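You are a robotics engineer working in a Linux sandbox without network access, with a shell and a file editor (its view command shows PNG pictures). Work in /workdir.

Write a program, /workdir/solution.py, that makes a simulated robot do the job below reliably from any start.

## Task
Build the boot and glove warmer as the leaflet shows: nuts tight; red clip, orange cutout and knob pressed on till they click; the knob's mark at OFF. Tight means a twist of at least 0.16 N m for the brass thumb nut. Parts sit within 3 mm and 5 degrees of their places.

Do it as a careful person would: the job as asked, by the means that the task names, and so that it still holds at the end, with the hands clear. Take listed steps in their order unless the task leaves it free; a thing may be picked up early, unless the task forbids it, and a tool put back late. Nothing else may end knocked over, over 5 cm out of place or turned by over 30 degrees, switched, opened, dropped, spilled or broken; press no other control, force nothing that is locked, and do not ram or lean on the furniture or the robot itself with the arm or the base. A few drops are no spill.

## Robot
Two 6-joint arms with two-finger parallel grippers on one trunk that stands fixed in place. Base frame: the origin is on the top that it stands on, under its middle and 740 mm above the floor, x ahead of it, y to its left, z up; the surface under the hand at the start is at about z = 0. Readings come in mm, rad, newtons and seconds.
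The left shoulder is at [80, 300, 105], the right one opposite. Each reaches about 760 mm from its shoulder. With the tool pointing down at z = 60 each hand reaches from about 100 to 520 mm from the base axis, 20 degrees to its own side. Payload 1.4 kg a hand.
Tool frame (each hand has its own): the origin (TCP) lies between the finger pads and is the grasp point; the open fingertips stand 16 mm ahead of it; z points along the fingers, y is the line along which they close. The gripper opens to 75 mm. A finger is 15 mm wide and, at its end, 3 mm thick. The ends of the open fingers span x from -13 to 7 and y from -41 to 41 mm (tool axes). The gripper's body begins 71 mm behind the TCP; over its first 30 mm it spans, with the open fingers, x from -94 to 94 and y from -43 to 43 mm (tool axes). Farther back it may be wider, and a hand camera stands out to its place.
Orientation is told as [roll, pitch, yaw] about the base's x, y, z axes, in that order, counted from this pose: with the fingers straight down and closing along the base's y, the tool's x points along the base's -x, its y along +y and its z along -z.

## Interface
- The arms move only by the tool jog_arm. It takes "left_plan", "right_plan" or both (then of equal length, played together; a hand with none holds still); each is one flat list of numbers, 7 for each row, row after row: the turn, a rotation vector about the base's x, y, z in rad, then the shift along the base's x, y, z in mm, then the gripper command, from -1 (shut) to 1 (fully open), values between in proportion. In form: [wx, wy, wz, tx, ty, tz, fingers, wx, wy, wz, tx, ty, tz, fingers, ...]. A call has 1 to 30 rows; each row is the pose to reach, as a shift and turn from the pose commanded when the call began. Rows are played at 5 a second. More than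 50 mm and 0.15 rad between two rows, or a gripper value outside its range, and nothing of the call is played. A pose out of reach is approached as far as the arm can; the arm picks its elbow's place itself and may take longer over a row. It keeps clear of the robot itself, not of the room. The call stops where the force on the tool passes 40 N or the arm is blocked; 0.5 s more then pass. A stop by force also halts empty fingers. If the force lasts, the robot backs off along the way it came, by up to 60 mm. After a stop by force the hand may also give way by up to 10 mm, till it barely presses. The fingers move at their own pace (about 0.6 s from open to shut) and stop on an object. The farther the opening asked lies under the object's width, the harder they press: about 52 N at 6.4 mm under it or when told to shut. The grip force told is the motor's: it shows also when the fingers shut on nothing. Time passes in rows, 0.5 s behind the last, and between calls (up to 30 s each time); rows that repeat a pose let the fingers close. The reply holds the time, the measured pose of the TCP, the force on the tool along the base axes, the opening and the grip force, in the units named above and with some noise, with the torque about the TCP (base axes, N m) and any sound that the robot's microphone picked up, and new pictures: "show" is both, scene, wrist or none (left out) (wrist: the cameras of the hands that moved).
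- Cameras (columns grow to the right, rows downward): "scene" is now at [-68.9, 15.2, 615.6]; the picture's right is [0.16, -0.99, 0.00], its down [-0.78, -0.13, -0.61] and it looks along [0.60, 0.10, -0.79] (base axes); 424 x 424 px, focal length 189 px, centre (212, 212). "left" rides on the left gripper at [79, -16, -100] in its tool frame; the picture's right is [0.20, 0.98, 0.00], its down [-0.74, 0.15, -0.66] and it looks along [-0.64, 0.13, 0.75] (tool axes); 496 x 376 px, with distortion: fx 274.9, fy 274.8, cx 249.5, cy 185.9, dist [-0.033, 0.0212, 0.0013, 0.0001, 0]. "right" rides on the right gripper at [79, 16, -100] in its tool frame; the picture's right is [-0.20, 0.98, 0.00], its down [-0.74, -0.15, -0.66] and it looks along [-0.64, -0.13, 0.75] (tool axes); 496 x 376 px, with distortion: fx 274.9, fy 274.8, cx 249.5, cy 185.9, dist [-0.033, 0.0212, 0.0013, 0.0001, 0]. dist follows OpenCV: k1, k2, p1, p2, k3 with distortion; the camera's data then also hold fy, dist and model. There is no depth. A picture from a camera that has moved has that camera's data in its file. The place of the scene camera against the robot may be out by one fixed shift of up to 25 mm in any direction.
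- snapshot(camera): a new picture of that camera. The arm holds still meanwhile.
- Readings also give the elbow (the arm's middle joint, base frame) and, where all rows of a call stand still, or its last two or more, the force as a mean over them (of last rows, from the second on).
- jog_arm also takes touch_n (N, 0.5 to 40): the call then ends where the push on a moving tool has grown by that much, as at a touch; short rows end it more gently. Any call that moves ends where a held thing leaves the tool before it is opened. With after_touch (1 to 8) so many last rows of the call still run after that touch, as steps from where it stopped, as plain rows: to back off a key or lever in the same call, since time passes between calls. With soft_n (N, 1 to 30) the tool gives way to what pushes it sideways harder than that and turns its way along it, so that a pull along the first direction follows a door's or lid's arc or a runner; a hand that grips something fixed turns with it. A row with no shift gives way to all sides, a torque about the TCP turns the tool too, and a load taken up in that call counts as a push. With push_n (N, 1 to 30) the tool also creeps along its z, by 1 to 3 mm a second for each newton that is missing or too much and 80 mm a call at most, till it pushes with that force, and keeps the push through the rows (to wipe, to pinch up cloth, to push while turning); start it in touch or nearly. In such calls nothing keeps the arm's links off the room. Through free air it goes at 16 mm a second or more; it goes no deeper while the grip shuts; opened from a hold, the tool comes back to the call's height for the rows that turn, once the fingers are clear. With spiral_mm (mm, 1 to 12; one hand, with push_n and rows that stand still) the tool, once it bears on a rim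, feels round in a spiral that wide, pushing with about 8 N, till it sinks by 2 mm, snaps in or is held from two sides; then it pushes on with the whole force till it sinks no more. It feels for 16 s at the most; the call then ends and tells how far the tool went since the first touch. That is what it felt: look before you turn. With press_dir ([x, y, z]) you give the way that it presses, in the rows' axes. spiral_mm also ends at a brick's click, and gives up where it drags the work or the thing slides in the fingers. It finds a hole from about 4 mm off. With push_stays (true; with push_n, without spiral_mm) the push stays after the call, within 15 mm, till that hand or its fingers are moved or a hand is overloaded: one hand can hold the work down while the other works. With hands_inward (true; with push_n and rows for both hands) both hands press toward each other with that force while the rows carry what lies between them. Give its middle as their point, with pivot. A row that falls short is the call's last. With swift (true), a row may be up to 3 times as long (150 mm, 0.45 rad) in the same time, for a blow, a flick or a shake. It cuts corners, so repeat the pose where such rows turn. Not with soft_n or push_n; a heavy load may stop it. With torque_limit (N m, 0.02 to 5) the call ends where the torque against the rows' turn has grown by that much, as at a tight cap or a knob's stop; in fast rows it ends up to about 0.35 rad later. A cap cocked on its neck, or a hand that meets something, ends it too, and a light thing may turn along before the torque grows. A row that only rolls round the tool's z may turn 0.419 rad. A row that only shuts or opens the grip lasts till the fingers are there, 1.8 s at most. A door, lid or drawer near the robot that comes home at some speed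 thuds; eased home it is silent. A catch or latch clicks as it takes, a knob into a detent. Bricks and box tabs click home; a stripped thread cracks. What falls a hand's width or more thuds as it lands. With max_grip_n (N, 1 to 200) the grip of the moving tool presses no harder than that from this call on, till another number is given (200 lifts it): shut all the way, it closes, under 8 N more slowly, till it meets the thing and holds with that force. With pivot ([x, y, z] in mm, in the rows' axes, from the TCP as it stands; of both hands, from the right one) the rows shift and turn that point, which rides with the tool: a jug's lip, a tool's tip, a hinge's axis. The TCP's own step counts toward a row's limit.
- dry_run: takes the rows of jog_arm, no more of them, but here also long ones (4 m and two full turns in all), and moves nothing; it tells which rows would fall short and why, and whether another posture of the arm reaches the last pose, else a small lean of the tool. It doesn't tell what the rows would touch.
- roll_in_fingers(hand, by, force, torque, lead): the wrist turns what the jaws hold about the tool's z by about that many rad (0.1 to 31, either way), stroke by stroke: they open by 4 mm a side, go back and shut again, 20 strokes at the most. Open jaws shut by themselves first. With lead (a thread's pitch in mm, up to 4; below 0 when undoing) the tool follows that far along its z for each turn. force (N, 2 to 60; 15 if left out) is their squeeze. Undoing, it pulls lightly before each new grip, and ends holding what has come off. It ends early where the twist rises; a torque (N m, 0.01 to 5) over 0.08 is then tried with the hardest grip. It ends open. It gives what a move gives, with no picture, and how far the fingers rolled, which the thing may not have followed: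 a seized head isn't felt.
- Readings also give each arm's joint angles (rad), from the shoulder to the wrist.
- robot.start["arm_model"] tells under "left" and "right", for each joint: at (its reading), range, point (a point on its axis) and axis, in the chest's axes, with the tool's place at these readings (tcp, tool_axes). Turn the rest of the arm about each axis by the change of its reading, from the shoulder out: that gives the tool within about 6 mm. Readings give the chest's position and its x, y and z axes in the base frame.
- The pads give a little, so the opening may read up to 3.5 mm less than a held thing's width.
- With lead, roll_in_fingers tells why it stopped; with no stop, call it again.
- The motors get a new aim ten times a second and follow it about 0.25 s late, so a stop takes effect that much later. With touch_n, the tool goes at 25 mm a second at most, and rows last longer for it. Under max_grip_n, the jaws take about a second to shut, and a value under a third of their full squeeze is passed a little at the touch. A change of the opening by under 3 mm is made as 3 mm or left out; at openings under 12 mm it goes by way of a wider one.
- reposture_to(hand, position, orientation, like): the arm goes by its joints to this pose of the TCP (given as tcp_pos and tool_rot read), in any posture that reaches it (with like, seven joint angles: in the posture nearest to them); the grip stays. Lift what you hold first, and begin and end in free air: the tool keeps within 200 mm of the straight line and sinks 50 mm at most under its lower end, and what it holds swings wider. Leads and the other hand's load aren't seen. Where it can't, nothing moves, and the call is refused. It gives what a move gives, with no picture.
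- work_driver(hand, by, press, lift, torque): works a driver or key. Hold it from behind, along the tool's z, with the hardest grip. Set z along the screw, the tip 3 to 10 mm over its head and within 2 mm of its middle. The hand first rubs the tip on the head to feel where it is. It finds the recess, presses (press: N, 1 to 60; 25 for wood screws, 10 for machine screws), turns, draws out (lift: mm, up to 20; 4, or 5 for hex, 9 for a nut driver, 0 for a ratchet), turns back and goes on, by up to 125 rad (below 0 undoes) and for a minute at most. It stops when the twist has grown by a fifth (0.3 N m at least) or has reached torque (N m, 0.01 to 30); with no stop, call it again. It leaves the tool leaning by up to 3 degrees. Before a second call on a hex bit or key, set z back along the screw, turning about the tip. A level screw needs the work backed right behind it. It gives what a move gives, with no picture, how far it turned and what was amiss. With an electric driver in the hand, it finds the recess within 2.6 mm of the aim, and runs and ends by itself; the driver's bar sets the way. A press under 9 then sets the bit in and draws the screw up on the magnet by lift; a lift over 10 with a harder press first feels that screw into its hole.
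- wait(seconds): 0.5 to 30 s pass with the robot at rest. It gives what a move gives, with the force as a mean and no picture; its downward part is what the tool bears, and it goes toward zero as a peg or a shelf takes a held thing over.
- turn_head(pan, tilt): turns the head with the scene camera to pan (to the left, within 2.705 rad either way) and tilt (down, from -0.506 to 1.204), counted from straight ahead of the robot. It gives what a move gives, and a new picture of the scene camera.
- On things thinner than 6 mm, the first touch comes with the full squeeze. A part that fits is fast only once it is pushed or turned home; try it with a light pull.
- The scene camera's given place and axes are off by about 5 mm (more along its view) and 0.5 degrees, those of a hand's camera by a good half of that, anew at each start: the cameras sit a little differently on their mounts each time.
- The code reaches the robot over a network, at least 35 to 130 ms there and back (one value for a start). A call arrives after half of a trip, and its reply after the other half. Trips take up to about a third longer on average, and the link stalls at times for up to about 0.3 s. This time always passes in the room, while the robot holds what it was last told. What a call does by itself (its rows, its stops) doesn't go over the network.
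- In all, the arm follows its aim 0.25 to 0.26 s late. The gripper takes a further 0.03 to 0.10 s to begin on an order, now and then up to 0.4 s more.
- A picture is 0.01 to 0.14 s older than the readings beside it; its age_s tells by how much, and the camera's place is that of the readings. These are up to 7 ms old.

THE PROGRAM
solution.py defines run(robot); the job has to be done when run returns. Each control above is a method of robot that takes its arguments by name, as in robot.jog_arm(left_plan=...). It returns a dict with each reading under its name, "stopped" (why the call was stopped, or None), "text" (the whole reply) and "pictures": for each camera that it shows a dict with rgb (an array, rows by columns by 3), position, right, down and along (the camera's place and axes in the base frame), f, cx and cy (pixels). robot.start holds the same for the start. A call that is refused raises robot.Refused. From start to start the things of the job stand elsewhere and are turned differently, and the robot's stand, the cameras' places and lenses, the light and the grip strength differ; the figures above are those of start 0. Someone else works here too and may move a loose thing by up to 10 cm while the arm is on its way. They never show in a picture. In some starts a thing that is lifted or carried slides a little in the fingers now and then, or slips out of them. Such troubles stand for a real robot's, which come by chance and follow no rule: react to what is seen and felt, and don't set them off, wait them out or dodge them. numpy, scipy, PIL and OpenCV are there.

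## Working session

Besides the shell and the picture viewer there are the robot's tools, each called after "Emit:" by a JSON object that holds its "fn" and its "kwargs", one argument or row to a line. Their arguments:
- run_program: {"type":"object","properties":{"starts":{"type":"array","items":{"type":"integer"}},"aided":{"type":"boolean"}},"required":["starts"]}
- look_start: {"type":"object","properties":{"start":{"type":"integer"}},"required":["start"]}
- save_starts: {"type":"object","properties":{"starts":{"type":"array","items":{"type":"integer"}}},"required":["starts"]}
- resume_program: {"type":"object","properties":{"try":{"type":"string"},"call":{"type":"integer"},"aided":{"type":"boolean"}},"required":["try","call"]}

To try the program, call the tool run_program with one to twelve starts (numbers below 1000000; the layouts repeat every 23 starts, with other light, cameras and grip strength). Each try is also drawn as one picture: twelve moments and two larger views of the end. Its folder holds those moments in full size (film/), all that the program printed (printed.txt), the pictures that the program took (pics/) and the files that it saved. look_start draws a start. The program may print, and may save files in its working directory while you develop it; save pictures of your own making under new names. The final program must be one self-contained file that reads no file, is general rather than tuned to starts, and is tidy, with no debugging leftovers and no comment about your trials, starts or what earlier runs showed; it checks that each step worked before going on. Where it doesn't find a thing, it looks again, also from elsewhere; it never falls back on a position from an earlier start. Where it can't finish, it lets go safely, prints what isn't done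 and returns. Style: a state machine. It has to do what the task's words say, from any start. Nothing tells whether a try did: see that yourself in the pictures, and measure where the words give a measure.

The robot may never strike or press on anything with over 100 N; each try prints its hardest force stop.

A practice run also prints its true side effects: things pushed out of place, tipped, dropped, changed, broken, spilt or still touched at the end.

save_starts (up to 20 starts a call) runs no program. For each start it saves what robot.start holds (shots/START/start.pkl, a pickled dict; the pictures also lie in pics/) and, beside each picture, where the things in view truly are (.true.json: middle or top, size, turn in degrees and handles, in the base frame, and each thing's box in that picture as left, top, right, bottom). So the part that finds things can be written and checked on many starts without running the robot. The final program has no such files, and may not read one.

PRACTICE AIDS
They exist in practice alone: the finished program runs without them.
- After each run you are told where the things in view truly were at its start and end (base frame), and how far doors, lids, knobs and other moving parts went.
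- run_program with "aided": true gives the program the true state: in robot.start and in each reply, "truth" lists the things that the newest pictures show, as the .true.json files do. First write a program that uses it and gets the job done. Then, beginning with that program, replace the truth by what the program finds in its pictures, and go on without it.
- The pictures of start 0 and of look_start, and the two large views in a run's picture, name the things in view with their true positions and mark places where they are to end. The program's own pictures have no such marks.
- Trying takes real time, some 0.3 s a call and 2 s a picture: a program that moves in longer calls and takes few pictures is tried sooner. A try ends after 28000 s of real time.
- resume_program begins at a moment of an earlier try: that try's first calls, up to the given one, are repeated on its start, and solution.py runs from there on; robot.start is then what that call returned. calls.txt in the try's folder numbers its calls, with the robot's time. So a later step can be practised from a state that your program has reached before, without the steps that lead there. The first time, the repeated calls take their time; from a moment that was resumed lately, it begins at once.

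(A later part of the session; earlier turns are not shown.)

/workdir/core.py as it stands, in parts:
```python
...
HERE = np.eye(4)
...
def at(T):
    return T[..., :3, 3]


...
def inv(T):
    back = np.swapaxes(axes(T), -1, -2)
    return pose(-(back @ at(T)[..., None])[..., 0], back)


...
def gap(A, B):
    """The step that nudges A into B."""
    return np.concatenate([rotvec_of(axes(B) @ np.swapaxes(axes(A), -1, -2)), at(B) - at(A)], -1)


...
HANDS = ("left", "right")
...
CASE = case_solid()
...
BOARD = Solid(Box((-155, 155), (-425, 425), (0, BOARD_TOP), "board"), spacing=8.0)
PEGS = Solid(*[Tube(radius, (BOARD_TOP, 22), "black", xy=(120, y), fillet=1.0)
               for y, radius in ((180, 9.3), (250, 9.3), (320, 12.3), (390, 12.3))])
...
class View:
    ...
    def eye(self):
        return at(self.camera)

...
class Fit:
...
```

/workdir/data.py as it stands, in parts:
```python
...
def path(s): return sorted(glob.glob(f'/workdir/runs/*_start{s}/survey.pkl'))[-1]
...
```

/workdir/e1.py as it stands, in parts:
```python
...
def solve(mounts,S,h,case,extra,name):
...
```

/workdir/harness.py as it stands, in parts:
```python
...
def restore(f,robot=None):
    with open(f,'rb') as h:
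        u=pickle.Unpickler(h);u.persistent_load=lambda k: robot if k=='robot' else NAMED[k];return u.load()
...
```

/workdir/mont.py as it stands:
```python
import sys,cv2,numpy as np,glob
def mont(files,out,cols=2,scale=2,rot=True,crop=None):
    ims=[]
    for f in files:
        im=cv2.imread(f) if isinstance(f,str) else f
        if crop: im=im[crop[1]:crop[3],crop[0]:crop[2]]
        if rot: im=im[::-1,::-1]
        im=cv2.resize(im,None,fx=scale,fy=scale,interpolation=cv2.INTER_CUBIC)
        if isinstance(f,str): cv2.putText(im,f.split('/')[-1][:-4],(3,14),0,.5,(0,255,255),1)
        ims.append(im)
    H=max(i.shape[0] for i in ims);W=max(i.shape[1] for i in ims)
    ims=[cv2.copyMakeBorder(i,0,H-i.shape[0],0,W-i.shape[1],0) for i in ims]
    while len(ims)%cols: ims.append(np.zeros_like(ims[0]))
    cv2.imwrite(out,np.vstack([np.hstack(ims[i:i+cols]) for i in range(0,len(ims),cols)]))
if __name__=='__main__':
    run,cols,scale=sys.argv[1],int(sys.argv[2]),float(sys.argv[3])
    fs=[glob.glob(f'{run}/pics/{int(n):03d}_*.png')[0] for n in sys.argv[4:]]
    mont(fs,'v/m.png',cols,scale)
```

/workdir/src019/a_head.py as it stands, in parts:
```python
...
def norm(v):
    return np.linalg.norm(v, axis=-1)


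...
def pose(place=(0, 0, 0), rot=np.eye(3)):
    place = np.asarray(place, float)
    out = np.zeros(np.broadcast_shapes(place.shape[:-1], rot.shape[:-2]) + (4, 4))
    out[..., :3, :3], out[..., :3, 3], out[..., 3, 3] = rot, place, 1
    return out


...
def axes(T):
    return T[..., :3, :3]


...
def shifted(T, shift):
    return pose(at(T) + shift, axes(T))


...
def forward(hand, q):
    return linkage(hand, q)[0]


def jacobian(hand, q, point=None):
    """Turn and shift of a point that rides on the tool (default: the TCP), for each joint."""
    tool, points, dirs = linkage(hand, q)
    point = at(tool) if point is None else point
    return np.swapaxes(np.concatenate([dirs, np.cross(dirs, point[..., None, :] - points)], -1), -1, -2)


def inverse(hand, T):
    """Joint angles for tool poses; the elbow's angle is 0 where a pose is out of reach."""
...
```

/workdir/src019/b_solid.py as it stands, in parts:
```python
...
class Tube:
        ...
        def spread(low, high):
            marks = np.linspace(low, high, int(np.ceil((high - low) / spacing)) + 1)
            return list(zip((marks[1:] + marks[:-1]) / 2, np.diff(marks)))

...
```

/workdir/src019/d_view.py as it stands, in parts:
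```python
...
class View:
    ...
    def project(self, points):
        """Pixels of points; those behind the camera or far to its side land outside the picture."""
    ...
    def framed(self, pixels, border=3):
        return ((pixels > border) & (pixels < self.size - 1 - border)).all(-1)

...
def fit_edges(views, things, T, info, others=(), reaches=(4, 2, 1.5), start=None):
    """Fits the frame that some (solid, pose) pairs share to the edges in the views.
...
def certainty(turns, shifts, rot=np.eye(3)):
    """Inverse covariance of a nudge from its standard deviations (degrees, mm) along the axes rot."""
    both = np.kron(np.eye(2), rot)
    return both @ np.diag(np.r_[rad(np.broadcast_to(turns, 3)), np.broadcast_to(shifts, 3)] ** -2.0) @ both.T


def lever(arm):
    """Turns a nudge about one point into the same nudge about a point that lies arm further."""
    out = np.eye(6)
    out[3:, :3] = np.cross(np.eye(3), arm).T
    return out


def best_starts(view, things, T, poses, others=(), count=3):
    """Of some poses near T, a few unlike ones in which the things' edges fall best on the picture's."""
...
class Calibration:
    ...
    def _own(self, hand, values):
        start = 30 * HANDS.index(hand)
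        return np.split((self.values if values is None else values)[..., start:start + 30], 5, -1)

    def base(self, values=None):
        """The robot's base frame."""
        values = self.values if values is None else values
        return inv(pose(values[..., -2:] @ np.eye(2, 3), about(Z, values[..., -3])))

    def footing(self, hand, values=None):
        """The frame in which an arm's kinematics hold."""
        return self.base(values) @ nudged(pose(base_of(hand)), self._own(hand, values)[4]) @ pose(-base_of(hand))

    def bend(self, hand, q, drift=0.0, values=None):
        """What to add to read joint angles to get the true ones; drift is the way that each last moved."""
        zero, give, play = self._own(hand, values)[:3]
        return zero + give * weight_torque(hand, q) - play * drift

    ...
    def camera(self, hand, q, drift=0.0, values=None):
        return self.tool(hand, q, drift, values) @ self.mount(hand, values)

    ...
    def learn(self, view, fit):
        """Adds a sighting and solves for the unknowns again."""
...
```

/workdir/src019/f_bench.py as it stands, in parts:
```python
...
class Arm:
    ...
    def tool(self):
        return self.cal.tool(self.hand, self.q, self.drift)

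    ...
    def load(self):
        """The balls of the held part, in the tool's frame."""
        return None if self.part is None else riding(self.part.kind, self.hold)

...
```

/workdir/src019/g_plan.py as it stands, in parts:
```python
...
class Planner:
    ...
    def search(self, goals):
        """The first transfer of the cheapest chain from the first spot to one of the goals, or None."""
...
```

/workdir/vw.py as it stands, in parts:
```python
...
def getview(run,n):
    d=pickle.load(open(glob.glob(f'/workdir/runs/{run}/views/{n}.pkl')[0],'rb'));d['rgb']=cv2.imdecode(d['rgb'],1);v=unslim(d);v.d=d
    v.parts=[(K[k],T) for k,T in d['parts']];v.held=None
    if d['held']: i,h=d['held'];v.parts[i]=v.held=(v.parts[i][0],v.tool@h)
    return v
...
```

```bash
cd /workdir && cat > /tmp/q4.py <<'E'
import sys;sys.path.insert(0,'/workdir')
from vw import *
from harness import restore,deg
import re
np.set_printoptions(precision=1,suppress=True,linewidth=200)
for run in sorted(glob.glob('runs/019_start*'))+['runs/018_start11']:
    cks=sorted(glob.glob(f'{run}/ck*.pkl'),key=lambda f:int(re.search(r'ck(\d+)',f).group(1)))
    try: c=restore(cks[-1])[0].rig.cal
    except Exception as e: print(run,e);continue
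    s=run[5:]
    for h in HANDS:
        z,g,p,m,ft=c._own(h,None)
        s+=f' | zero {z*1e3} foot {ft[3:]}'
    print(s)
E
python3 /tmp/q4.py | sed 's/  */ /g'
```

```text
019_start24 | zero [-6.1 6. 0.1 1.2 2.2 57. ] foot [ 2.3 -1.1 -1.8] | zero [ 6.8 -3.8 -11.5 21.5 -40.5 -0.5] foot [-1. -1.4 -3.1]
019_start25 | zero [ 4.6 9.8 -5.4 19.9 -2.1 -10.9] foot [-0.1 1.1 -2.7] | zero [ -6. 3. -7. 14.4 37.8 -34.8] foot [-0.4 -3.2 -2.6]
019_start26 | zero [ -2.4 8.5 5.3 -25.6 -14.8 -13. ] foot [-3.5 -2.7 0.7] | zero [ -2.8 1.5 5.4 27.2 -26.2 76.1] foot [ 4.5 1.5 -2.3]
019_start27 | zero [-2.8 7.5 -5.7 -1.3 32.5 20.5] foot [ 0.6 -0.6 -0.7] | zero [ 3.9 0.4 -4.6 -18.6 -0.3 36.2] foot [-0.9 2.2 -1.2]
019_start28 | zero [ -2.9 1.1 4.1 -41.8 4.4 17.7] foot [-7.7 0.4 1.2] | zero [-6.9 8.2 2.2 20.6 32.8 31.7] foot [ 7.4 -1.6 -1.3]
019_start34 | zero [ -1.8 9.6 -7.6 44.2 16.3 -54.3] foot [ 7.8 -5.6 -3.3] | zero [ 11.5 2.4 8.8 -29.1 -60.1 11. ] foot [-7.9 5.1 0.4]
019_start37 | zero [ 0.2 1.2 -0.3 -33.6 0.3 -89.6] foot [-1.4 -1.8 1.7] | zero [ -0.8 -0.7 -2.5 -6.8 -14.2 3. ] foot [ 1.5 3.5 -0.2]
019_start38 | zero [ 5.4 19.2 -12.5 117.2 37.5 15.5] foot [16.1 -1.9 -6.6] | zero [ 13. -7.1 -2.1 -54.5 -12.8 21.9] foot [-15.6 3.1 0.6]
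019_start40 | zero [ -0.7 -1.8 2.6 -62.4 -4.2 33.3] foot [-10.4 2.2 1.4] | zero [-13.1 6.4 -2.3 41.2 55.9 47.3] foot [11.5 -2.8 -3.3]
019_start41 | zero [ -2.8 -5.2 -8.1 -68.9 -7.3 37. ] foot [-11.8 4.2 -0.2] | zero [-12.5 5. -7.6 35.4 41. 17. ] foot [13.6 -3.5 -3.5]
019_start43 | zero [ 6.7 7.1 -3.3 60.7 4.7 -10.8] foot [ 9.6 2.2 -3.6] | zero [ 4.9 1.8 -6. -17.1 -1.1 -72.5] foot [-8.2 0.8 1.2]
019_start45 | zero [ 2.1 -2.5 -2.2 -53.2 6. 44.3] foot [-13.5 3.1 0.9] | zero [-18.8 8.2 -5.1 46.7 77. -0.3] foot [13.1 -3.4 -2.5]
018_start11 | zero [ -0.4 9.2 -2.9 42.2 17.3 -56.8] foot [ 7.4 -6.2 -3.1] | zero [ 10. 1.9 8.9 -30.2 -58.3 10.5] foot [-8.1 5.7 -0.2]
```

```bash
cd /workdir && cat > /tmp/q5.py <<'E'
import sys;sys.path.insert(0,'/workdir')
from vw import *
from harness import restore,deg
import re
np.set_printoptions(precision=2,suppress=True,linewidth=200)
out=[]
for run in sys.argv[2:]:
    cks=sorted(glob.glob(f'runs/{run}/ck*.pkl'),key=lambda f:int(re.search(r'ck(\d+)',f).group(1)))
    c=restore(cks[-1])[0].rig.cal; first=restore(cks[0])[0].bench
    for n in sorted(int(re.search(r'(\d+).pkl',f).group(1)) for f in glob.glob(f'runs/{run}/views/*.pkl')):
        d=pickle.load(open(f'runs/{run}/views/{n}.pkl','rb'))
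        if d['q'][2]>1.25: continue
        v=getview(run,n);z=c._own(v.hand,None)[0]
        q0=np.array([0,.44,1.33,1.37,0,0]);off=-(at(forward(v.hand,q0+z))-at(forward(v.hand,q0)))
        if norm(off)<10: continue
        v.camera=c.camera(v.hand,v.q,v.drift)
        parts=[(k.solid,T) for k,T in v.parts if (k,T) is not v.held and (not v.held or T is not v.held[1])] or [(p.kind.solid,p.T) for p in first.parts]
        things=[(BOARD,HERE),(PEGS,HERE),(CASE,d.get('case',HERE))]+[p for p in parts if norm(at(p[1])-v.eye)<400 and v.framed(v.project(at(p[1])),-40)]
        others=[(v.held[0].solid,v.tool@d['held'][1])] if v.held else []
        g=np.arange(-20,20.1,2);poses=pose(np.array(list(itertools.product(g,g,g[5:-5]))))
        tb=lever(v.eye);info=tb.T@certainty(.1,10)@tb
        fits=[fit_edges([v],things,HERE,info,others,start=s) for s in [HERE,*best_starts(v,things,HERE,poses,others,3)]]
        f=max(fits,key=lambda f:f.support)
        if f.support<.55 or f.count<100: continue
        cam=inv(f.T)@v.camera;tb2=lever(-v.eye);I=tb2.T@f.info@tb2
        sd=np.sqrt(np.diag(np.linalg.inv(I/4+certainty(.1,30))))[3:]
        out.append((run,n,v.hand,v.q,v.drift,cam,I,off,gap(v.camera,cam),sd))
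        print(run[4:],n,v.hand[0],v.q[:4],'off',off.round(0),'shift',(axes(c.base()).T@gap(v.camera,cam)[3:]).round(1),'sd',sd.round(1),round(f.support,2),f.count,flush=True)
pickle.dump(out,open(sys.argv[1],'wb'))
E
(python3 /tmp/q5.py /tmp/fa.pkl 019_start38 019_start40 019_start43 019_start28 019_start26 > /tmp/fa.txt 2>&1 &) ; python3 /tmp/q5.py /tmp/fb.pkl 019_start41 019_start45 019_start34 018_start11 019_start37 > /tmp/fb.txt 2>&1; sleep 20; cat /tmp/fa.txt /tmp/fb.txt | sed 's/  */ /g;s/\[ /[/g' | awk '{print $6, $0}' | sort -n | cut -d' ' -f2- | head -70
```

```text
start43 139 l [-0.62 1.05 0.43 1.44] off [14. -3. -2.] shift [-9.3 3.4 -2.8] sd [0.5 0.9 0.7] 0.7 268
start41 418 l [-1.07 1.09 0.48 1.13] off [-19. 4. -1.] shift [10.7 0.7 -2.6] sd [0.4 1. 0.5] 0.67 105
start11 147 l [-0.65 1.02 0.49 1.44] off [9. -5. 0.] shift [-7.9 2. -4.3] sd [0.3 0.3 0.3] 0.66 335
start38 133 l [-0.66 0.99 0.53 1.35] off [25. -7. -3.] shift [-18.7 9.8 2. ] sd [0.4 0.4 0.4] 0.7 231
start38 695 l [0.48 0.88 0.53 1.36] off [25. -7. -3.] shift [-18.8 2.3 -2.1] sd [0.4 0.4 0.4] 0.67 366
start38 711 l [0.47 0.96 0.53 1.3 ] off [25. -7. -3.] shift [-19.2 0. -2.2] sd [0.4 0.5 0.6] 0.65 245
start43 164 l [-0.71 1. 0.54 1.11] off [14. -3. -2.] shift [-5.7 5. -1.4] sd [0.4 0.8 0.5] 0.78 267
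start38 643 l [0.48 0.87 0.55 1.35] off [25. -7. -3.] shift [-19.4 2.9 -1.9] sd [0.4 0.4 0.5] 0.61 357
start45 161 l [-0.81 1.02 0.55 1.23] off [-13. 0. 1.] shift [0.9 0.9 -1.4] sd [0.7 0.4 0.4] 0.79 232
start45 136 l [-0.61 1. 0.58 1.33] off [-13. 0. 1.] shift [0.8 -0.4 -1. ] sd [0.4 0.6 0.5] 0.83 245
start11 140 l [-0.65 0.95 0.6 1.41] off [9. -5. 0.] shift [-4.1 0.3 -1.6] sd [0.3 0.2 0.3] 0.69 626
start38 622 l [0.48 0.84 0.61 1.33] off [25. -7. -3.] shift [-17.1 2.2 -2.5] sd [0.4 0.4 0.5] 0.64 359
start45 235 r [0.99 0.89 0.62 1.24] off [10. -7. -1.] shift [0.2 -0.1 0.3] sd [0.2 0.1 0.2] 0.71 1238
start38 277 r [0.93 0.95 0.63 1.3 ] off [-14. -2. -1.] shift [-0.2 0.1 0.2] sd [0.2 0.2 0.2] 0.74 1018
start45 130 l [-0.61 0.95 0.63 1.35] off [-13. 0. 1.] shift [0.9 0.5 -1. ] sd [0.3 0.3 0.4] 0.77 520
start38 274 r [0.92 0.9 0.64 1.29] off [-14. -2. -1.] shift [0. 0.1 -0.2] sd [0.2 0.2 0.2] 0.73 1107
start43 131 l [-0.62 0.92 0.64 1.37] off [14. -3. -2.] shift [-5.1 1.5 -1.1] sd [0.3 0.2 0.4] 0.74 534
start41 260 l [-0.96 0.95 0.65 1.46] off [-19. 4. -1.] shift [5.6 -0.2 -1.1] sd [0.3 0.2 0.3] 0.58 405
start11 172 l [-0.83 0.93 0.66 1.16] off [9. -5. 0.] shift [-1.7 2.2 -0.8] sd [0.3 0.5 0.4] 0.7 284
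start41 252 l [-0.94 0.94 0.66 1.47] off [-19. 4. -1.] shift [6.6 0.9 -1.3] sd [0.3 0.2 0.3] 0.63 441
start41 254 l [-0.96 0.93 0.67 1.47] off [-19. 4. -1.] shift [6.1 0.4 -0.9] sd [0.3 0.2 0.3] 0.58 475
start38 654 l [0.47 0.83 0.68 1.28] off [25. -7. -3.] shift [-13.2 -2.1 -0.1] sd [0.4 0.4 0.4] 0.63 359
start38 674 l [0.47 0.83 0.69 1.27] off [25. -7. -3.] shift [-14.5 0.9 -1.8] sd [0.4 0.3 0.4] 0.7 344
start45 155 l [-0.83 0.92 0.69 1.22] off [-13. 0. 1.] shift [-0.4 1.6 -0.6] sd [0.3 0.3 0.3] 0.74 425
start45 212 r [1.01 0.87 0.69 1.06] off [10. -7. -1.] shift [0.1 -0.1 -0.3] sd [0.2 0.2 0.2] 0.71 977
start45 306 l [-1.06 1. 0.69 0.86] off [-13. 0. 1.] shift [-4.1 2.7 1.4] sd [4.2 1.8 1.7] 0.73 111
start40 1407 l [-1.25 0.91 0.71 1.28] off [-14. 2. 2.] shift [-0.2 0.7 -0.3] sd [0.4 0.5 0.6] 0.85 116
start40 1317 l [0.14 0.93 0.74 1.48] off [-14. 2. 2.] shift [-0.8 4.5 -1.6] sd [0.2 0.2 0.3] 0.79 473
start38 591 l [0.48 0.8 0.75 1.21] off [25. -7. -3.] shift [-12.6 0.9 -1.3] sd [0.4 0.4 0.4] 0.67 343
start38 601 l [0.47 0.81 0.75 1.23] off [25. -7. -3.] shift [-13. 0.9 -1.6] sd [0.4 0.3 0.4] 0.65 344
start38 688 l [0.59 0.57 0.75 1.44] off [25. -7. -3.] shift [-1.2 -2.5 -0.5] sd [0.3 0.4 0.6] 0.84 445
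start38 664 l [0.47 0.8 0.76 1.22] off [25. -7. -3.] shift [-12.3 0.5 -1.6] sd [0.4 0.4 0.4] 0.63 327
start40 1402 l [-1.25 0.86 0.76 1.29] off [-14. 2. 2.] shift [-0.1 0.9 0.2] sd [0.4 0.5 0.6] 0.81 164
start40 1321 l [0.19 0.93 0.77 1.41] off [-14. 2. 2.] shift [-0.5 2.8 -1.7] sd [0.2 0.2 0.3] 0.77 315
start41 186 l [-0.86 0.9 0.77 1.16] off [-19. 4. -1.] shift [2.6 -0.3 -0.6] sd [0.4 0.4 0.3] 0.76 274
start43 158 l [-0.68 0.85 0.77 1.03] off [14. -3. -2.] shift [-1. 1.7 0.4] sd [0.4 0.5 0.4] 0.74 543
start38 125 l [-0.67 0.83 0.78 1.26] off [25. -7. -3.] shift [-11.4 4.4 1.1] sd [0.3 0.2 0.4] 0.74 634
start38 625 l [0.49 0.53 0.78 1.26] off [25. -7. -3.] shift [-2.8 0.9 -1. ] sd [0.6 0.4 0.5] 0.82 483
start45 215 r [1.02 0.87 0.78 0.98] off [10. -7. -1.] shift [0.4 -0. 0.5] sd [0.1 0.1 0.2] 0.7 911
start45 238 r [1. 0.85 0.78 1.13] off [10. -7. -1.] shift [0.9 -0.3 -0.3] sd [0.2 0.1 0.2] 0.72 1085
start38 705 l [0.47 0.79 0.79 1.18] off [25. -7. -3.] shift [-11.4 0.6 -1. ] sd [0.3 0.3 0.3] 0.7 340
start38 685 l [0.47 0.8 0.8 1.19] off [25. -7. -3.] shift [-11.4 0.5 -1.8] sd [0.3 0.4 0.4] 0.65 321
start40 285 l [-1.05 0.81 0.8 1.46] off [-14. 2. 2.] shift [-0.4 0.8 -0.1] sd [0.4 0.4 0.4] 0.65 511
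start38 40 l [0.84 0.44 0.81 1.28] off [25. -7. -3.] shift [-0.4 -0.7 -0.6] sd [0.7 0.8 1.2] 0.7 260
start38 48 r [1.01 0.54 0.81 1.37] off [-14. -2. -1.] shift [0.5 0.1 0.2] sd [0.5 0.3 0.5] 0.75 1556
start45 248 r [0.99 0.82 0.81 1.13] off [10. -7. -1.] shift [-0. 0.4 -0.2] sd [0.2 0.2 0.2] 0.71 1328
start43 213 l [-0.97 0.86 0.82 0.86] off [14. -3. -2.] shift [0.4 0.1 0.8] sd [0.4 0.4 0.4] 0.72 270
start38 635 l [0.4 0.51 0.83 1.4 ] off [25. -7. -3.] shift [-4.3 -0.5 -0.7] sd [0.4 0.5 0.4] 0.82 524
start38 286 r [0.91 0.84 0.84 1.18] off [-14. -2. -1.] shift [-0. 0.4 -0.2] sd [0.2 0.2 0.2] 0.72 1193
start41 832 l [-0.58 0.74 0.84 1.37] off [-19. 4. -1.] shift [-2.3 12.8 6.9] sd [0.5 1.5 1.4] 0.71 119
start38 781 l [0.72 0.65 0.85 0.99] off [25. -7. -3.] shift [-0.9 -1.1 -0.6] sd [0.8 1.2 0.6] 0.66 146
start40 101 l [-0.64 0.87 0.85 1.24] off [-14. 2. 2.] shift [-0.7 0.1 0.2] sd [0.4 0.3 0.3] 0.76 283
start40 1350 l [0.48 0.65 0.85 1.3 ] off [-14. 2. 2.] shift [-0.1 -1.2 0.2] sd [0.6 0.7 0.6] 0.68 231
start41 412 l [-1.07 0.87 0.85 0.96] off [-19. 4. -1.] shift [-0.1 0.4 0.4] sd [0.3 0.4 0.3] 0.63 289
start40 145 l [-0.35 0.84 0.86 1.48] off [-14. 2. 2.] shift [-2.1 -1.2 0.1] sd [0.2 0.2 0.3] 0.8 691
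start40 291 l [-1.07 0.81 0.86 1.39] off [-14. 2. 2.] shift [-0.2 0.4 -0.2] sd [0.4 0.4 0.4] 0.74 388
start40 418 l [-0.72 0.87 0.86 1.36] off [-14. 2. 2.] shift [0.2 0.9 0.6] sd [0.4 0.3 0.5] 0.74 120
start41 180 l [-0.87 0.83 0.86 1.14] off [-19. 4. -1.] shift [-0.3 0. 0. ] sd [0.3 0.2 0.2] 0.71 615
start40 126 l [-0.73 0.85 0.87 1. ] off [-14. 2. 2.] shift [-0.5 0.2 0.6] sd [0.3 0.4 0.3] 0.76 333
start11 197 l [-0.47 0.83 0.88 1.27] off [9. -5. 0.] shift [-0.2 1. 0.7] sd [0.3 1. 0.7] 0.79 175
start11 27 l [0.75 0.47 0.88 1.39] off [9. -5. 0.] shift [0.1 -0.4 -0.2] sd [0.5 0.5 0.5] 0.74 529
start40 95 l [-0.64 0.8 0.88 1.25] off [-14. 2. 2.] shift [-0.2 0.7 0. ] sd [0.3 0.2 0.3] 0.76 624
start43 34 l [-0.66 0.27 0.88 1.45] off [14. -3. -2.] shift [0.2 0.6 0.6] sd [0.7 0.7 0.7] 0.8 574
start38 467 r [0.91 0.68 0.89 1.22] off [-14. -2. -1.] shift [-1. -0.2 0. ] sd [0.3 0.2 0.4] 0.63 922
start38 649 l [0.16 0.5 0.89 1.22] off [25. -7. -3.] shift [-7.4 2.1 -0.5] sd [0.5 0.5 1. ] 0.85 302
start11 166 l [-0.86 0.78 0.9 1.03] off [9. -5. 0.] shift [-1.1 1.4 0.2] sd [0.3 0.3 0.4] 0.7 417
start40 151 l [-0.35 0.86 0.9 1.44] off [-14. 2. 2.] shift [-0.9 -0.3 0.2] sd [0.2 0.2 0.3] 0.82 572
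start41 827 l [-0.58 0.68 0.9 1.36] off [-19. 4. -1.] shift [0.2 0.4 -0.1] sd [0.6 0.4 0.7] 0.65 229
start11 191 l [-0.46 0.79 0.91 1.29] off [9. -5. 0.] shift [-0.1 0.7 0.1] sd [0.2 0.5 0.6] 0.75 238
start38 69 r [0.13 0.81 0.91 1.47] off [-14. -2. -1.] shift [-0.5 0. -1.8] sd [0.3 0.3 0.3] 0.76 573
```

```bash
cd /workdir && cat > /tmp/q6.py <<'E'
import sys;sys.path.insert(0,'/workdir')
from vw import *
from harness import restore,deg
import re
np.set_printoptions(precision=1,suppress=True,linewidth=200)
C={}
for run in sorted(glob.glob('runs/019_start*'))+sorted(glob.glob('runs/018_start*')):
    cks=sorted(glob.glob(f'{run}/ck*.pkl'),key=lambda f:int(re.search(r'ck(\d+)',f).group(1)))
    try: c=restore(cks[-1])[0].rig.cal
    except Exception as e: continue
    C[run[5:]]=c
    q0=np.array([0,.44,1.33,1.37,0,0]);e=[]
    for h in HANDS:
        e.append(at(c.tool(h,q0))-at(c.base()@forward(h,q0)));e[-1]=axes(c.base()).T@e[-1]
    print(run[5:],'TCP error at nominal L',e[0],'R',e[1],'L-R',e[0]-e[1])
pickle.dump(C,open('/tmp/cals.pkl','wb'))
E
python3 /tmp/q6.py | sed 's/  */ /g'
```

```text
019_start24 TCP error at nominal L [-0.7 -5.4 -0.4] R [-5.6 -5.9 1.3] L-R [ 4.9 0.5 -1.7]
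019_start25 TCP error at nominal L [-7. 2.6 0.5] R [-4.7 2.9 0.3] L-R [-2.3 -0.3 0.2]
019_start26 TCP error at nominal L [-2.4 -5.8 0.7] R [-6.5 -6.8 1.3] L-R [ 4.1 1. -0.7]
019_start27 TCP error at nominal L [-0.5 3.1 0.8] R [ 2.4 1.8 -0. ] L-R [-3. 1.2 0.8]
019_start28 TCP error at nominal L [-1.5 -0.7 -0.2] R [-1.9 0.5 1. ] L-R [ 0.3 -1.1 -1.2]
019_start34 TCP error at nominal L [-4.6 -0.8 0.9] R [-6.6 -2. 0.9] L-R [ 2. 1.2 -0. ]
019_start37 TCP error at nominal L [4.8 2.1 0.1] R [ 2.3 0.5 -0.2] L-R [2.5 1.6 0.4]
019_start38 TCP error at nominal L [-11.5 4.5 -0.3] R [-4.4 5.2 2.3] L-R [-7.1 -0.7 -2.6]
019_start40 TCP error at nominal L [ 1.9 -0.4 -0.7] R [-0.9 0.5 1.7] L-R [ 2.7 -0.9 -2.4]
019_start41 TCP error at nominal L [ 5.1 0.1 -0.3] R [ 4.2 -1.3 0.9] L-R [ 0.9 1.4 -1.1]
019_start43 TCP error at nominal L [-7. 5.7 0.4] R [-4.6 5.7 1.4] L-R [-2.3 0. -1. ]
019_start45 TCP error at nominal L [-2.2 2.9 0.1] R [0.3 4.4 1.6] L-R [-2.5 -1.5 -1.5]
018_start0 TCP error at nominal L [-7.6 1.7 1.7] R [-2.8 0.5 0.1] L-R [-4.7 1.2 1.6]
018_start10 TCP error at nominal L [-6.3 1.7 0.3] R [-6.4 2.6 1. ] L-R [ 0.1 -0.9 -0.7]
018_start11 TCP error at nominal L [-5.3 -0.7 0.9] R [-6.5 -1.6 0.1] L-R [1.2 0.9 0.8]
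018_start12 TCP error at nominal L [-2.9 0.1 0.9] R [-1. 0.3 0.6] L-R [-1.8 -0.2 0.2]
018_start13 TCP error at nominal L [ 0.1 -3.3 -0. ] R [-2.5 -3.9 1.6] L-R [ 2.7 0.7 -1.6]
018_start16 TCP error at nominal L [-2.6 0.4 1.3] R [-5. -0.1 2.3] L-R [ 2.4 0.5 -1. ]
018_start19 TCP error at nominal L [-9.3 -2.6 0.5] R [-12.8 -1.7 1.1] L-R [ 3.5 -0.9 -0.7]
018_start21 TCP error at nominal L [-0.7 2.7 1.2] R [0.8 2.8 1.1] L-R [-1.4 -0.1 0.1]
018_start6 TCP error at nominal L [-8.8 -4.6 0.4] R [-14.3 -3.8 2.6] L-R [ 5.5 -0.7 -2.2]
018_start7 TCP error at nominal L [1.5 0.8 0.6] R [0.7 0.5 2. ] L-R [ 0.7 0.4 -1.4]
018_start8 TCP error at nominal L [-8.9 -2.2 0.3] R [-11.9 -2.4 1.5] L-R [ 3. 0.2 -1.2]
018_start9 TCP error at nominal L [-2.7 -0.3 0. ] R [-2.2 -1.2 2.3] L-R [-0.5 0.8 -2.3]
```

```bash
cd /workdir && cat > /tmp/q7.py <<'E'
import sys;sys.path.insert(0,'/workdir')
from vw import *
import matplotlib;matplotlib.use('Agg');import matplotlib.pyplot as P
np.set_printoptions(precision=2,suppress=True,linewidth=200)
C=pickle.load(open('/tmp/cals.pkl','rb'))
D=pickle.load(open('/tmp/fa.pkl','rb'))+pickle.load(open('/tmp/fb.pkl','rb'))
R=[]
for run,n,h,q,dr,cam,I,off,g,sd in D:
    if sd.max()>.9: continue
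    c=C[run];sh=axes(c.base()).T@g[3:];f=-sh@off/(off@off)
    z=c.bend(h,q)
    d=np.linalg.solve(jacobian(h,q),np.r_[0,0,0,off])
    d2=np.linalg.solve(jacobian(h,q+z),np.r_[0,0,0,off])
    T=forward(h,q+z);ex=inverse(h,shifted(T,off));Tt=inverse(h,shifted(T,off*(1-f)))
    R.append((f,d[2],d2[2],(Tt-q-z)[2],(Tt-q)[2],Tt[2],q[2],run[-2:]+h[0],n,norm(sh+f*off)))
for r in sorted(R,key=lambda r:-abs(r[1]))[:60]: print(r[7],r[8],np.array(r[:7]),round(r[9],1))
E
sed -i '/matplotlib/d' /tmp/q7.py; python3 /tmp/q7.py
```

```text
38l 133 [ 0.8  -0.54 -0.56 -0.15 -0.16  0.37  0.53] 4.2
43l 139 [ 0.67 -0.46 -0.46 -0.43 -0.43  0.    0.43] 4.0
38l 711 [ 0.69 -0.42 -0.43 -0.23 -0.23  0.29  0.53] 7.1
38l 695 [ 0.7  -0.38 -0.4  -0.18 -0.18  0.34  0.53] 5.5
38l 643 [ 0.73 -0.36 -0.38 -0.13 -0.14  0.41  0.55] 5.3
43l 564 [ 0.38 -0.31 -0.31 -0.44 -0.44  0.    0.44] 4.4
11l 147 [ 0.74 -0.3  -0.3  -0.1  -0.09  0.4   0.49] 4.7
38l 622 [ 0.64 -0.3  -0.31 -0.14 -0.15  0.46  0.61] 5.4
43l 164 [ 0.46 -0.29 -0.29 -0.54 -0.54  0.    0.54] 4.1
38l 125 [ 0.47 -0.28 -0.29 -0.19 -0.2   0.59  0.78] 1.1
38l 654 [ 0.46 -0.26 -0.27 -0.19 -0.2   0.48  0.68] 6.0
38l 674 [ 0.53 -0.26 -0.27 -0.16 -0.16  0.52  0.69] 4.9
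41l 260 [0.29 0.25 0.25 0.15 0.15 0.8  0.65] 1.7
41l 252 [0.33 0.24 0.24 0.14 0.14 0.8  0.66] 2.8
41l 254 [0.31 0.24 0.24 0.14 0.14 0.81 0.67] 2.1
45l 136 [0.06 0.23 0.23 0.17 0.17 0.75 0.58] 1.1
38l 601 [ 0.48 -0.23 -0.23 -0.15 -0.15  0.6   0.75] 4.3
38l 664 [ 0.45 -0.23 -0.23 -0.15 -0.16  0.6   0.76] 4.3
38l 591 [ 0.47 -0.22 -0.23 -0.15 -0.15  0.6   0.75] 3.9
43l 131 [ 0.36 -0.22 -0.22 -0.18 -0.18  0.46  0.64] 1.7
38l 685 [ 0.41 -0.21 -0.22 -0.15 -0.16  0.64  0.8 ] 4.2
38l 705 [ 0.42 -0.21 -0.22 -0.15 -0.15  0.64  0.79] 3.6
41l 186 [0.14 0.21 0.21 0.16 0.15 0.92 0.77] 0.8
11l 140 [ 0.35 -0.21 -0.21 -0.18 -0.17  0.43  0.6 ] 2.4
26r 164 [ 0.09 -0.2  -0.2  -0.28 -0.27  0.36  0.63] 0.5
45l 130 [0.07 0.2  0.2  0.15 0.16 0.78 0.63] 1.1
45l 161 [0.07 0.2  0.2  0.15 0.15 0.7  0.55] 1.6
40l 1317 [-0.09  0.2   0.19  0.18  0.19  0.93  0.74] 4.7
40l 1321 [-0.05  0.19  0.19  0.17  0.18  0.94  0.77] 3.2
41l 827 [0.   0.19 0.19 0.16 0.16 1.06 0.9 ] 0.5
38r 277 [-0.01  0.18  0.18  0.15  0.15  0.79  0.63] 0.3
38r 274 [0.   0.18 0.18 0.15 0.15 0.79 0.64] 0.2
41l 180 [-0.02  0.17  0.17  0.16  0.15  1.02  0.86] 0.1
26r 167 [ 0.02 -0.17 -0.17 -0.21 -0.2   0.52  0.72] 1.2
11l 172 [ 0.24 -0.17 -0.17 -0.16 -0.16  0.5   0.66] 1.4
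38l 635 [ 0.15 -0.17 -0.18 -0.18 -0.19  0.64  0.83] 2.1
43l 158 [ 0.1  -0.16 -0.17 -0.18 -0.18  0.59  0.77] 1.4
26r 241 [-0.04 -0.16 -0.16 -0.2  -0.19  0.55  0.74] 0.2
26r 177 [ 0.02 -0.16 -0.16 -0.18 -0.17  0.58  0.75] 0.7
38l 625 [ 0.11 -0.16 -0.16 -0.18 -0.19  0.59  0.78] 1.4
40l 145 [-0.13  0.16  0.15  0.15  0.16  1.02  0.86] 1.5
38r 74 [-0.01  0.15  0.15  0.14  0.14  1.05  0.91] 2.1
38l 604 [ 0.04 -0.15 -0.16 -0.17 -0.18  0.85  1.03] 2.1
41l 412 [-0.01  0.15  0.15  0.14  0.13  0.98  0.85] 0.6
38l 611 [ 0.09 -0.15 -0.16 -0.16 -0.17  0.89  1.05] 2.6
38r 69 [-0.05  0.15  0.15  0.14  0.15  1.06  0.91] 1.7
40l 151 [-0.06  0.15  0.15  0.14  0.15  1.05  0.9 ] 0.4
40l 101 [-0.05  0.14  0.14  0.13  0.14  0.99  0.85] 0.1
40l 418 [-0.01  0.14  0.14  0.13  0.13  0.99  0.86] 1.1
26r 254 [-0.07 -0.14 -0.14 -0.17 -0.16  0.66  0.82] 0.9
38l 17 [ 0.04 -0.14 -0.14 -0.15 -0.15  1.06  1.22] 0.7
40l 126 [-0.04  0.13  0.13  0.13  0.13  1.    0.87] 0.5
38l 809 [ 0.03 -0.13 -0.13 -0.15 -0.15  0.96  1.11] 1.6
40l 95 [-0.02  0.13  0.13  0.12  0.13  1.01  0.88] 0.6
45l 155 [-0.03  0.13  0.13  0.12  0.12  0.81  0.69] 1.7
26r 244 [-0.08 -0.13 -0.13 -0.16 -0.15  0.73  0.87] 0.1
38l 836 [ 0.03 -0.13 -0.13 -0.15 -0.15  0.88  1.04] 2.0
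38r 286 [0.   0.12 0.12 0.11 0.11 0.95 0.84] 0.4
43l 213 [-0.02 -0.12 -0.12 -0.15 -0.14  0.67  0.82] 0.8
38l 688 [ 0.02 -0.12 -0.13 -0.16 -0.17  0.58  0.75] 2.8
```

```bash
cd /workdir && cat > /tmp/q8.py <<'E'
import sys;sys.path.insert(0,'/workdir')
from vw import *
from harness import deg
np.set_printoptions(precision=1,suppress=True,linewidth=200)
C=pickle.load(open('/tmp/cals.pkl','rb'))
D=pickle.load(open('/tmp/fa.pkl','rb'))+pickle.load(open('/tmp/fb.pkl','rb'))
HOME=np.array([0,.44,1.33,1.37,0,0])
def lin(hand,q,shift):
    s=np.broadcast_to(np.concatenate([0*shift,shift],-1),q.shape)
    return np.linalg.solve(jacobian(hand,q),s[...,None])[...,0]
def cap(ch,m,n=np.inf): return ch*np.minimum(1,m/(np.linalg.norm(ch,n,axis=-1,keepdims=True)+1e-9))
def exact(hand,q,shift):
    r=inverse(hand,shifted(forward(hand,q),shift));return r-q
V={'none':lambda h,q,s:exact(h,q,s),
 'exact.15':lambda h,q,s:cap(exact(h,q,s),.15),
 'lin.15':lambda h,q,s:cap(lin(h,q,s),.15),
 'lin.16':lambda h,q,s:cap(lin(h,q,s),.16),
 'linN.2':lambda h,q,s:cap(lin(h,q,s),.2,2),
 'mid.15':lambda h,q,s:cap(lin(h,q+cap(lin(h,q,s),.15)/2,s),.15),
 'clip.15':lambda h,q,s:np.clip(lin(h,q,s),-.15,.15)}
class Cal(Calibration):
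    def offset(s,hand,values=None): return at(forward(hand,HOME))-at(forward(hand,HOME+s._own(hand,values)[0]))
    def tool(s,hand,q,drift=0.,values=None):
        q=q+s.bend(hand,q,drift,values)
        return s.footing(hand,values)@forward(hand,q+s.f(hand,q,s.offset(hand,values)))
def solve(run,f,extra=True,shift=3):
    o=C[run];c=Cal(o.mounts,HERE);c.f=f;c.prior=o.prior;c.values=o.values.copy()
    for k in(27,57): c.spread[k:k+2]=shift;c.values[k:k+3]=0
    S=[s for s in o.sightings if s[1][2]>1.0]
    X=[(h,q,dr,cam,np.linalg.inv(np.linalg.inv(I/4+1e-6*np.eye(6))+c.UNMODELLED)) for r,n,h,q,dr,cam,I,off,g,sd in D if r==run and sd.max()<.9]
    c.sightings=S+X*extra
    class W: pass
    for _ in range(4):
        h,q,dr,cam,info=c.sightings.pop();w=W();w.hand,w.q,w.drift=h,q,dr
        c.learn(w,Fit(cam,4*np.linalg.inv(np.linalg.inv(info)-c.UNMODELLED+1e-9*np.eye(6))))
    return c,S,X
def chi(c,S):
    m=np.array([gap(c.camera(h,q,dr),cam) for h,q,dr,cam,info in S]);return np.array([a@s[4]@a for a,s in zip(m,S)]),m
if __name__=='__main__':
  for name in sys.argv[1:]:
    s=name
    for run in ('019_start38','019_start41','019_start43','018_start11','019_start45','019_start40','019_start26'):
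        c,S,X=solve(run,V[name]);a,_=chi(c,S);b,m=chi(c,X);e=norm(m[:,3:])
        s+=f' | {np.median(a):.1f} {np.median(b):.1f} e{np.percentile(e,50):.1f}/{np.percentile(e,90):.1f}/{e.max():.0f}'
    print(s,flush=True)
E
python3 /tmp/q8.py none exact.15 lin.15 lin.16 & python3 /tmp/q8.py linN.2 mid.15 clip.15; wait
```

```text
none | 37.4 6522.7 e30.6/42.2/60 | 2.2 9.2 e1.5/5.2/6 | 4.6 208.4 e6.2/44.5/65 | 8.9 78.8 e7.2/28.1/33 | 1.7 4.2 e0.8/1.4/3 | 2.0 2.9 e0.8/1.9/3 | 1.7 5.6 e1.1/2.0/3
linN.2 | 3.1 8.4 e1.6/3.1/6 | 2.0 6.2 e1.1/2.0/2 | 2.5 6.5 e1.2/3.0/4 | 1.7 3.3 e1.1/1.5/3 | 1.6 2.2 e0.7/1.4/3 | 2.0 3.2 e0.9/1.6/3 | 1.8 6.1 e1.1/2.1/3
exact.15 | 4.1 20.3 e2.5/13.0/15 | 2.1 6.3 e1.4/2.4/3 | 2.9 13.9 e2.5/12.2/16 | 2.1 8.2 e3.1/7.1/8 | 1.7 4.3 e0.8/1.4/3 | 1.9 3.1 e0.9/1.9/3 | 1.8 5.7 e1.1/2.1/3
mid.15 | 4.0 14.4 e2.1/3.7/6 | 2.1 5.6 e1.2/2.1/3 | 2.7 8.2 e1.5/3.7/6 | 1.5 3.8 e1.0/2.1/3 | 1.7 4.2 e0.7/1.4/3 | 2.0 3.3 e0.9/1.9/3 | 1.7 5.5 e1.1/2.1/3
lin.15 | 3.1 8.7 e1.6/3.1/6 | 2.0 5.2 e1.0/1.9/2 | 2.7 6.2 e1.3/3.1/4 | 1.7 3.4 e1.1/1.5/3 | 1.6 2.3 e0.7/1.4/3 | 2.0 3.2 e0.9/1.6/3 | 1.8 6.1 e1.1/2.1/3
clip.15 | 4.6 12.1 e1.6/10.2/16 | 2.6 8.6 e1.4/5.7/6 | 3.1 6.1 e1.2/5.0/10 | 1.7 2.8 e0.9/3.0/5 | 1.9 4.1 e0.9/1.5/3 | 2.2 3.0 e0.9/2.2/4 | 1.8 6.1 e1.1/2.1/3
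lin.16 | 3.1 8.3 e1.6/3.0/6 | 2.1 6.0 e1.1/1.9/2 | 2.6 6.8 e1.2/2.9/4 | 1.7 3.4 e1.1/1.5/3 | 1.6 2.2 e0.7/1.4/3 | 2.0 3.2 e0.9/1.6/3 | 1.8 6.1 e1.1/2.1/3
```

```bash
cd /workdir && cat > /tmp/q9.py <<'E'
import sys;sys.path.insert(0,'/tmp')
from q8 import *
def damp(hand,q,shift,lam,w=200):
    J=jacobian(hand,q)*np.r_[w,w,w,1,1,1][:,None];s=np.broadcast_to(np.concatenate([0*shift,shift],-1),q.shape)
    Jt=np.swapaxes(J,-1,-2)
    return (Jt@np.linalg.solve(J@Jt+lam**2*np.eye(6),s[...,None]))[...,0]
def mk(f,atread):
    def tool(s,hand,q,drift=0.,values=None):
        p=q+s.bend(hand,q,drift,values)
        return s.footing(hand,values)@forward(hand,p+f(hand,q+0*p if atread else p,s.offset(hand,values)))
    return tool
W={'read':mk(V['lin.15'],1),'d10':mk(lambda h,q,s:cap(damp(h,q,s,10),.15),1),'d20':mk(lambda h,q,s:cap(damp(h,q,s,20),.15),1),
 'd10w1000':mk(lambda h,q,s:cap(damp(h,q,s,10,1000),.15),1),'d20w1000':mk(lambda h,q,s:cap(damp(h,q,s,20,1000),.15),1),'d30w1000':mk(lambda h,q,s:cap(damp(h,q,s,30,1000),.15),1)}
for name in sys.argv[1:]:
    s=name;Cal.tool=W[name]
    for run in ('019_start38','019_start41','019_start43','018_start11','019_start45','019_start40','019_start26'):
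        c,S,X=solve(run,None);a,_=chi(c,S);b,m=chi(c,X);e=norm(m[:,3:])
        s+=f' | {np.median(a):.1f} {np.median(b):.1f} e{np.percentile(e,50):.1f}/{np.percentile(e,90):.1f}/{e.max():.0f}'
    print(s,flush=True)
E
python3 /tmp/q9.py read d10 d20 & python3 /tmp/q9.py d10w1000 d20w1000 d30w1000; wait
```

```text
read | 2.9 8.6 e1.6/3.3/5 | 1.8 4.3 e0.9/2.0/2 | 2.3 7.1 e1.2/3.4/4 | 1.8 3.1 e0.9/1.7/3 | 1.7 2.5 e0.6/1.3/3 | 1.9 2.5 e0.9/1.7/3 | 1.7 5.6 e1.1/2.1/3
d10w1000 | 2.8 8.4 e1.5/3.3/4 | 1.7 3.7 e0.9/2.0/2 | 2.2 7.1 e1.1/3.0/3 | 1.7 3.0 e1.0/1.5/3 | 1.7 2.6 e0.7/1.4/3 | 2.0 2.6 e0.9/1.7/3 | 1.7 5.8 e1.1/2.1/3
d10 | 2.9 8.0 e1.5/3.3/4 | 1.7 4.6 e1.2/2.1/3 | 2.0 7.2 e1.3/2.3/3 | 1.5 3.0 e1.1/1.6/3 | 1.7 2.6 e0.7/1.4/3 | 2.0 2.6 e0.9/1.7/3 | 1.7 6.1 e1.0/2.1/3
d20w1000 | 2.9 8.4 e1.4/3.1/4 | 1.6 5.9 e1.3/2.5/3 | 2.1 7.1 e1.1/1.7/3 | 1.8 2.9 e1.0/1.7/3 | 1.7 4.3 e0.8/1.6/3 | 2.0 3.2 e0.9/2.0/4 | 1.8 6.2 e1.0/2.1/3
d20 | 3.4 8.3 e1.5/3.8/6 | 1.7 7.7 e1.5/3.4/4 | 2.1 7.6 e1.6/2.3/3 | 1.6 4.7 e1.2/2.2/4 | 1.9 4.0 e0.8/2.0/3 | 2.3 3.9 e1.0/2.1/4 | 1.8 6.8 e1.0/2.1/3
d30w1000 | 3.1 8.2 e1.5/3.6/5 | 1.9 9.9 e1.7/3.7/4 | 2.3 5.9 e1.3/2.0/2 | 2.0 2.9 e1.0/2.1/4 | 1.8 4.2 e0.9/1.9/3 | 2.3 5.3 e1.2/2.3/4 | 1.8 6.6 e1.0/2.1/3
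```

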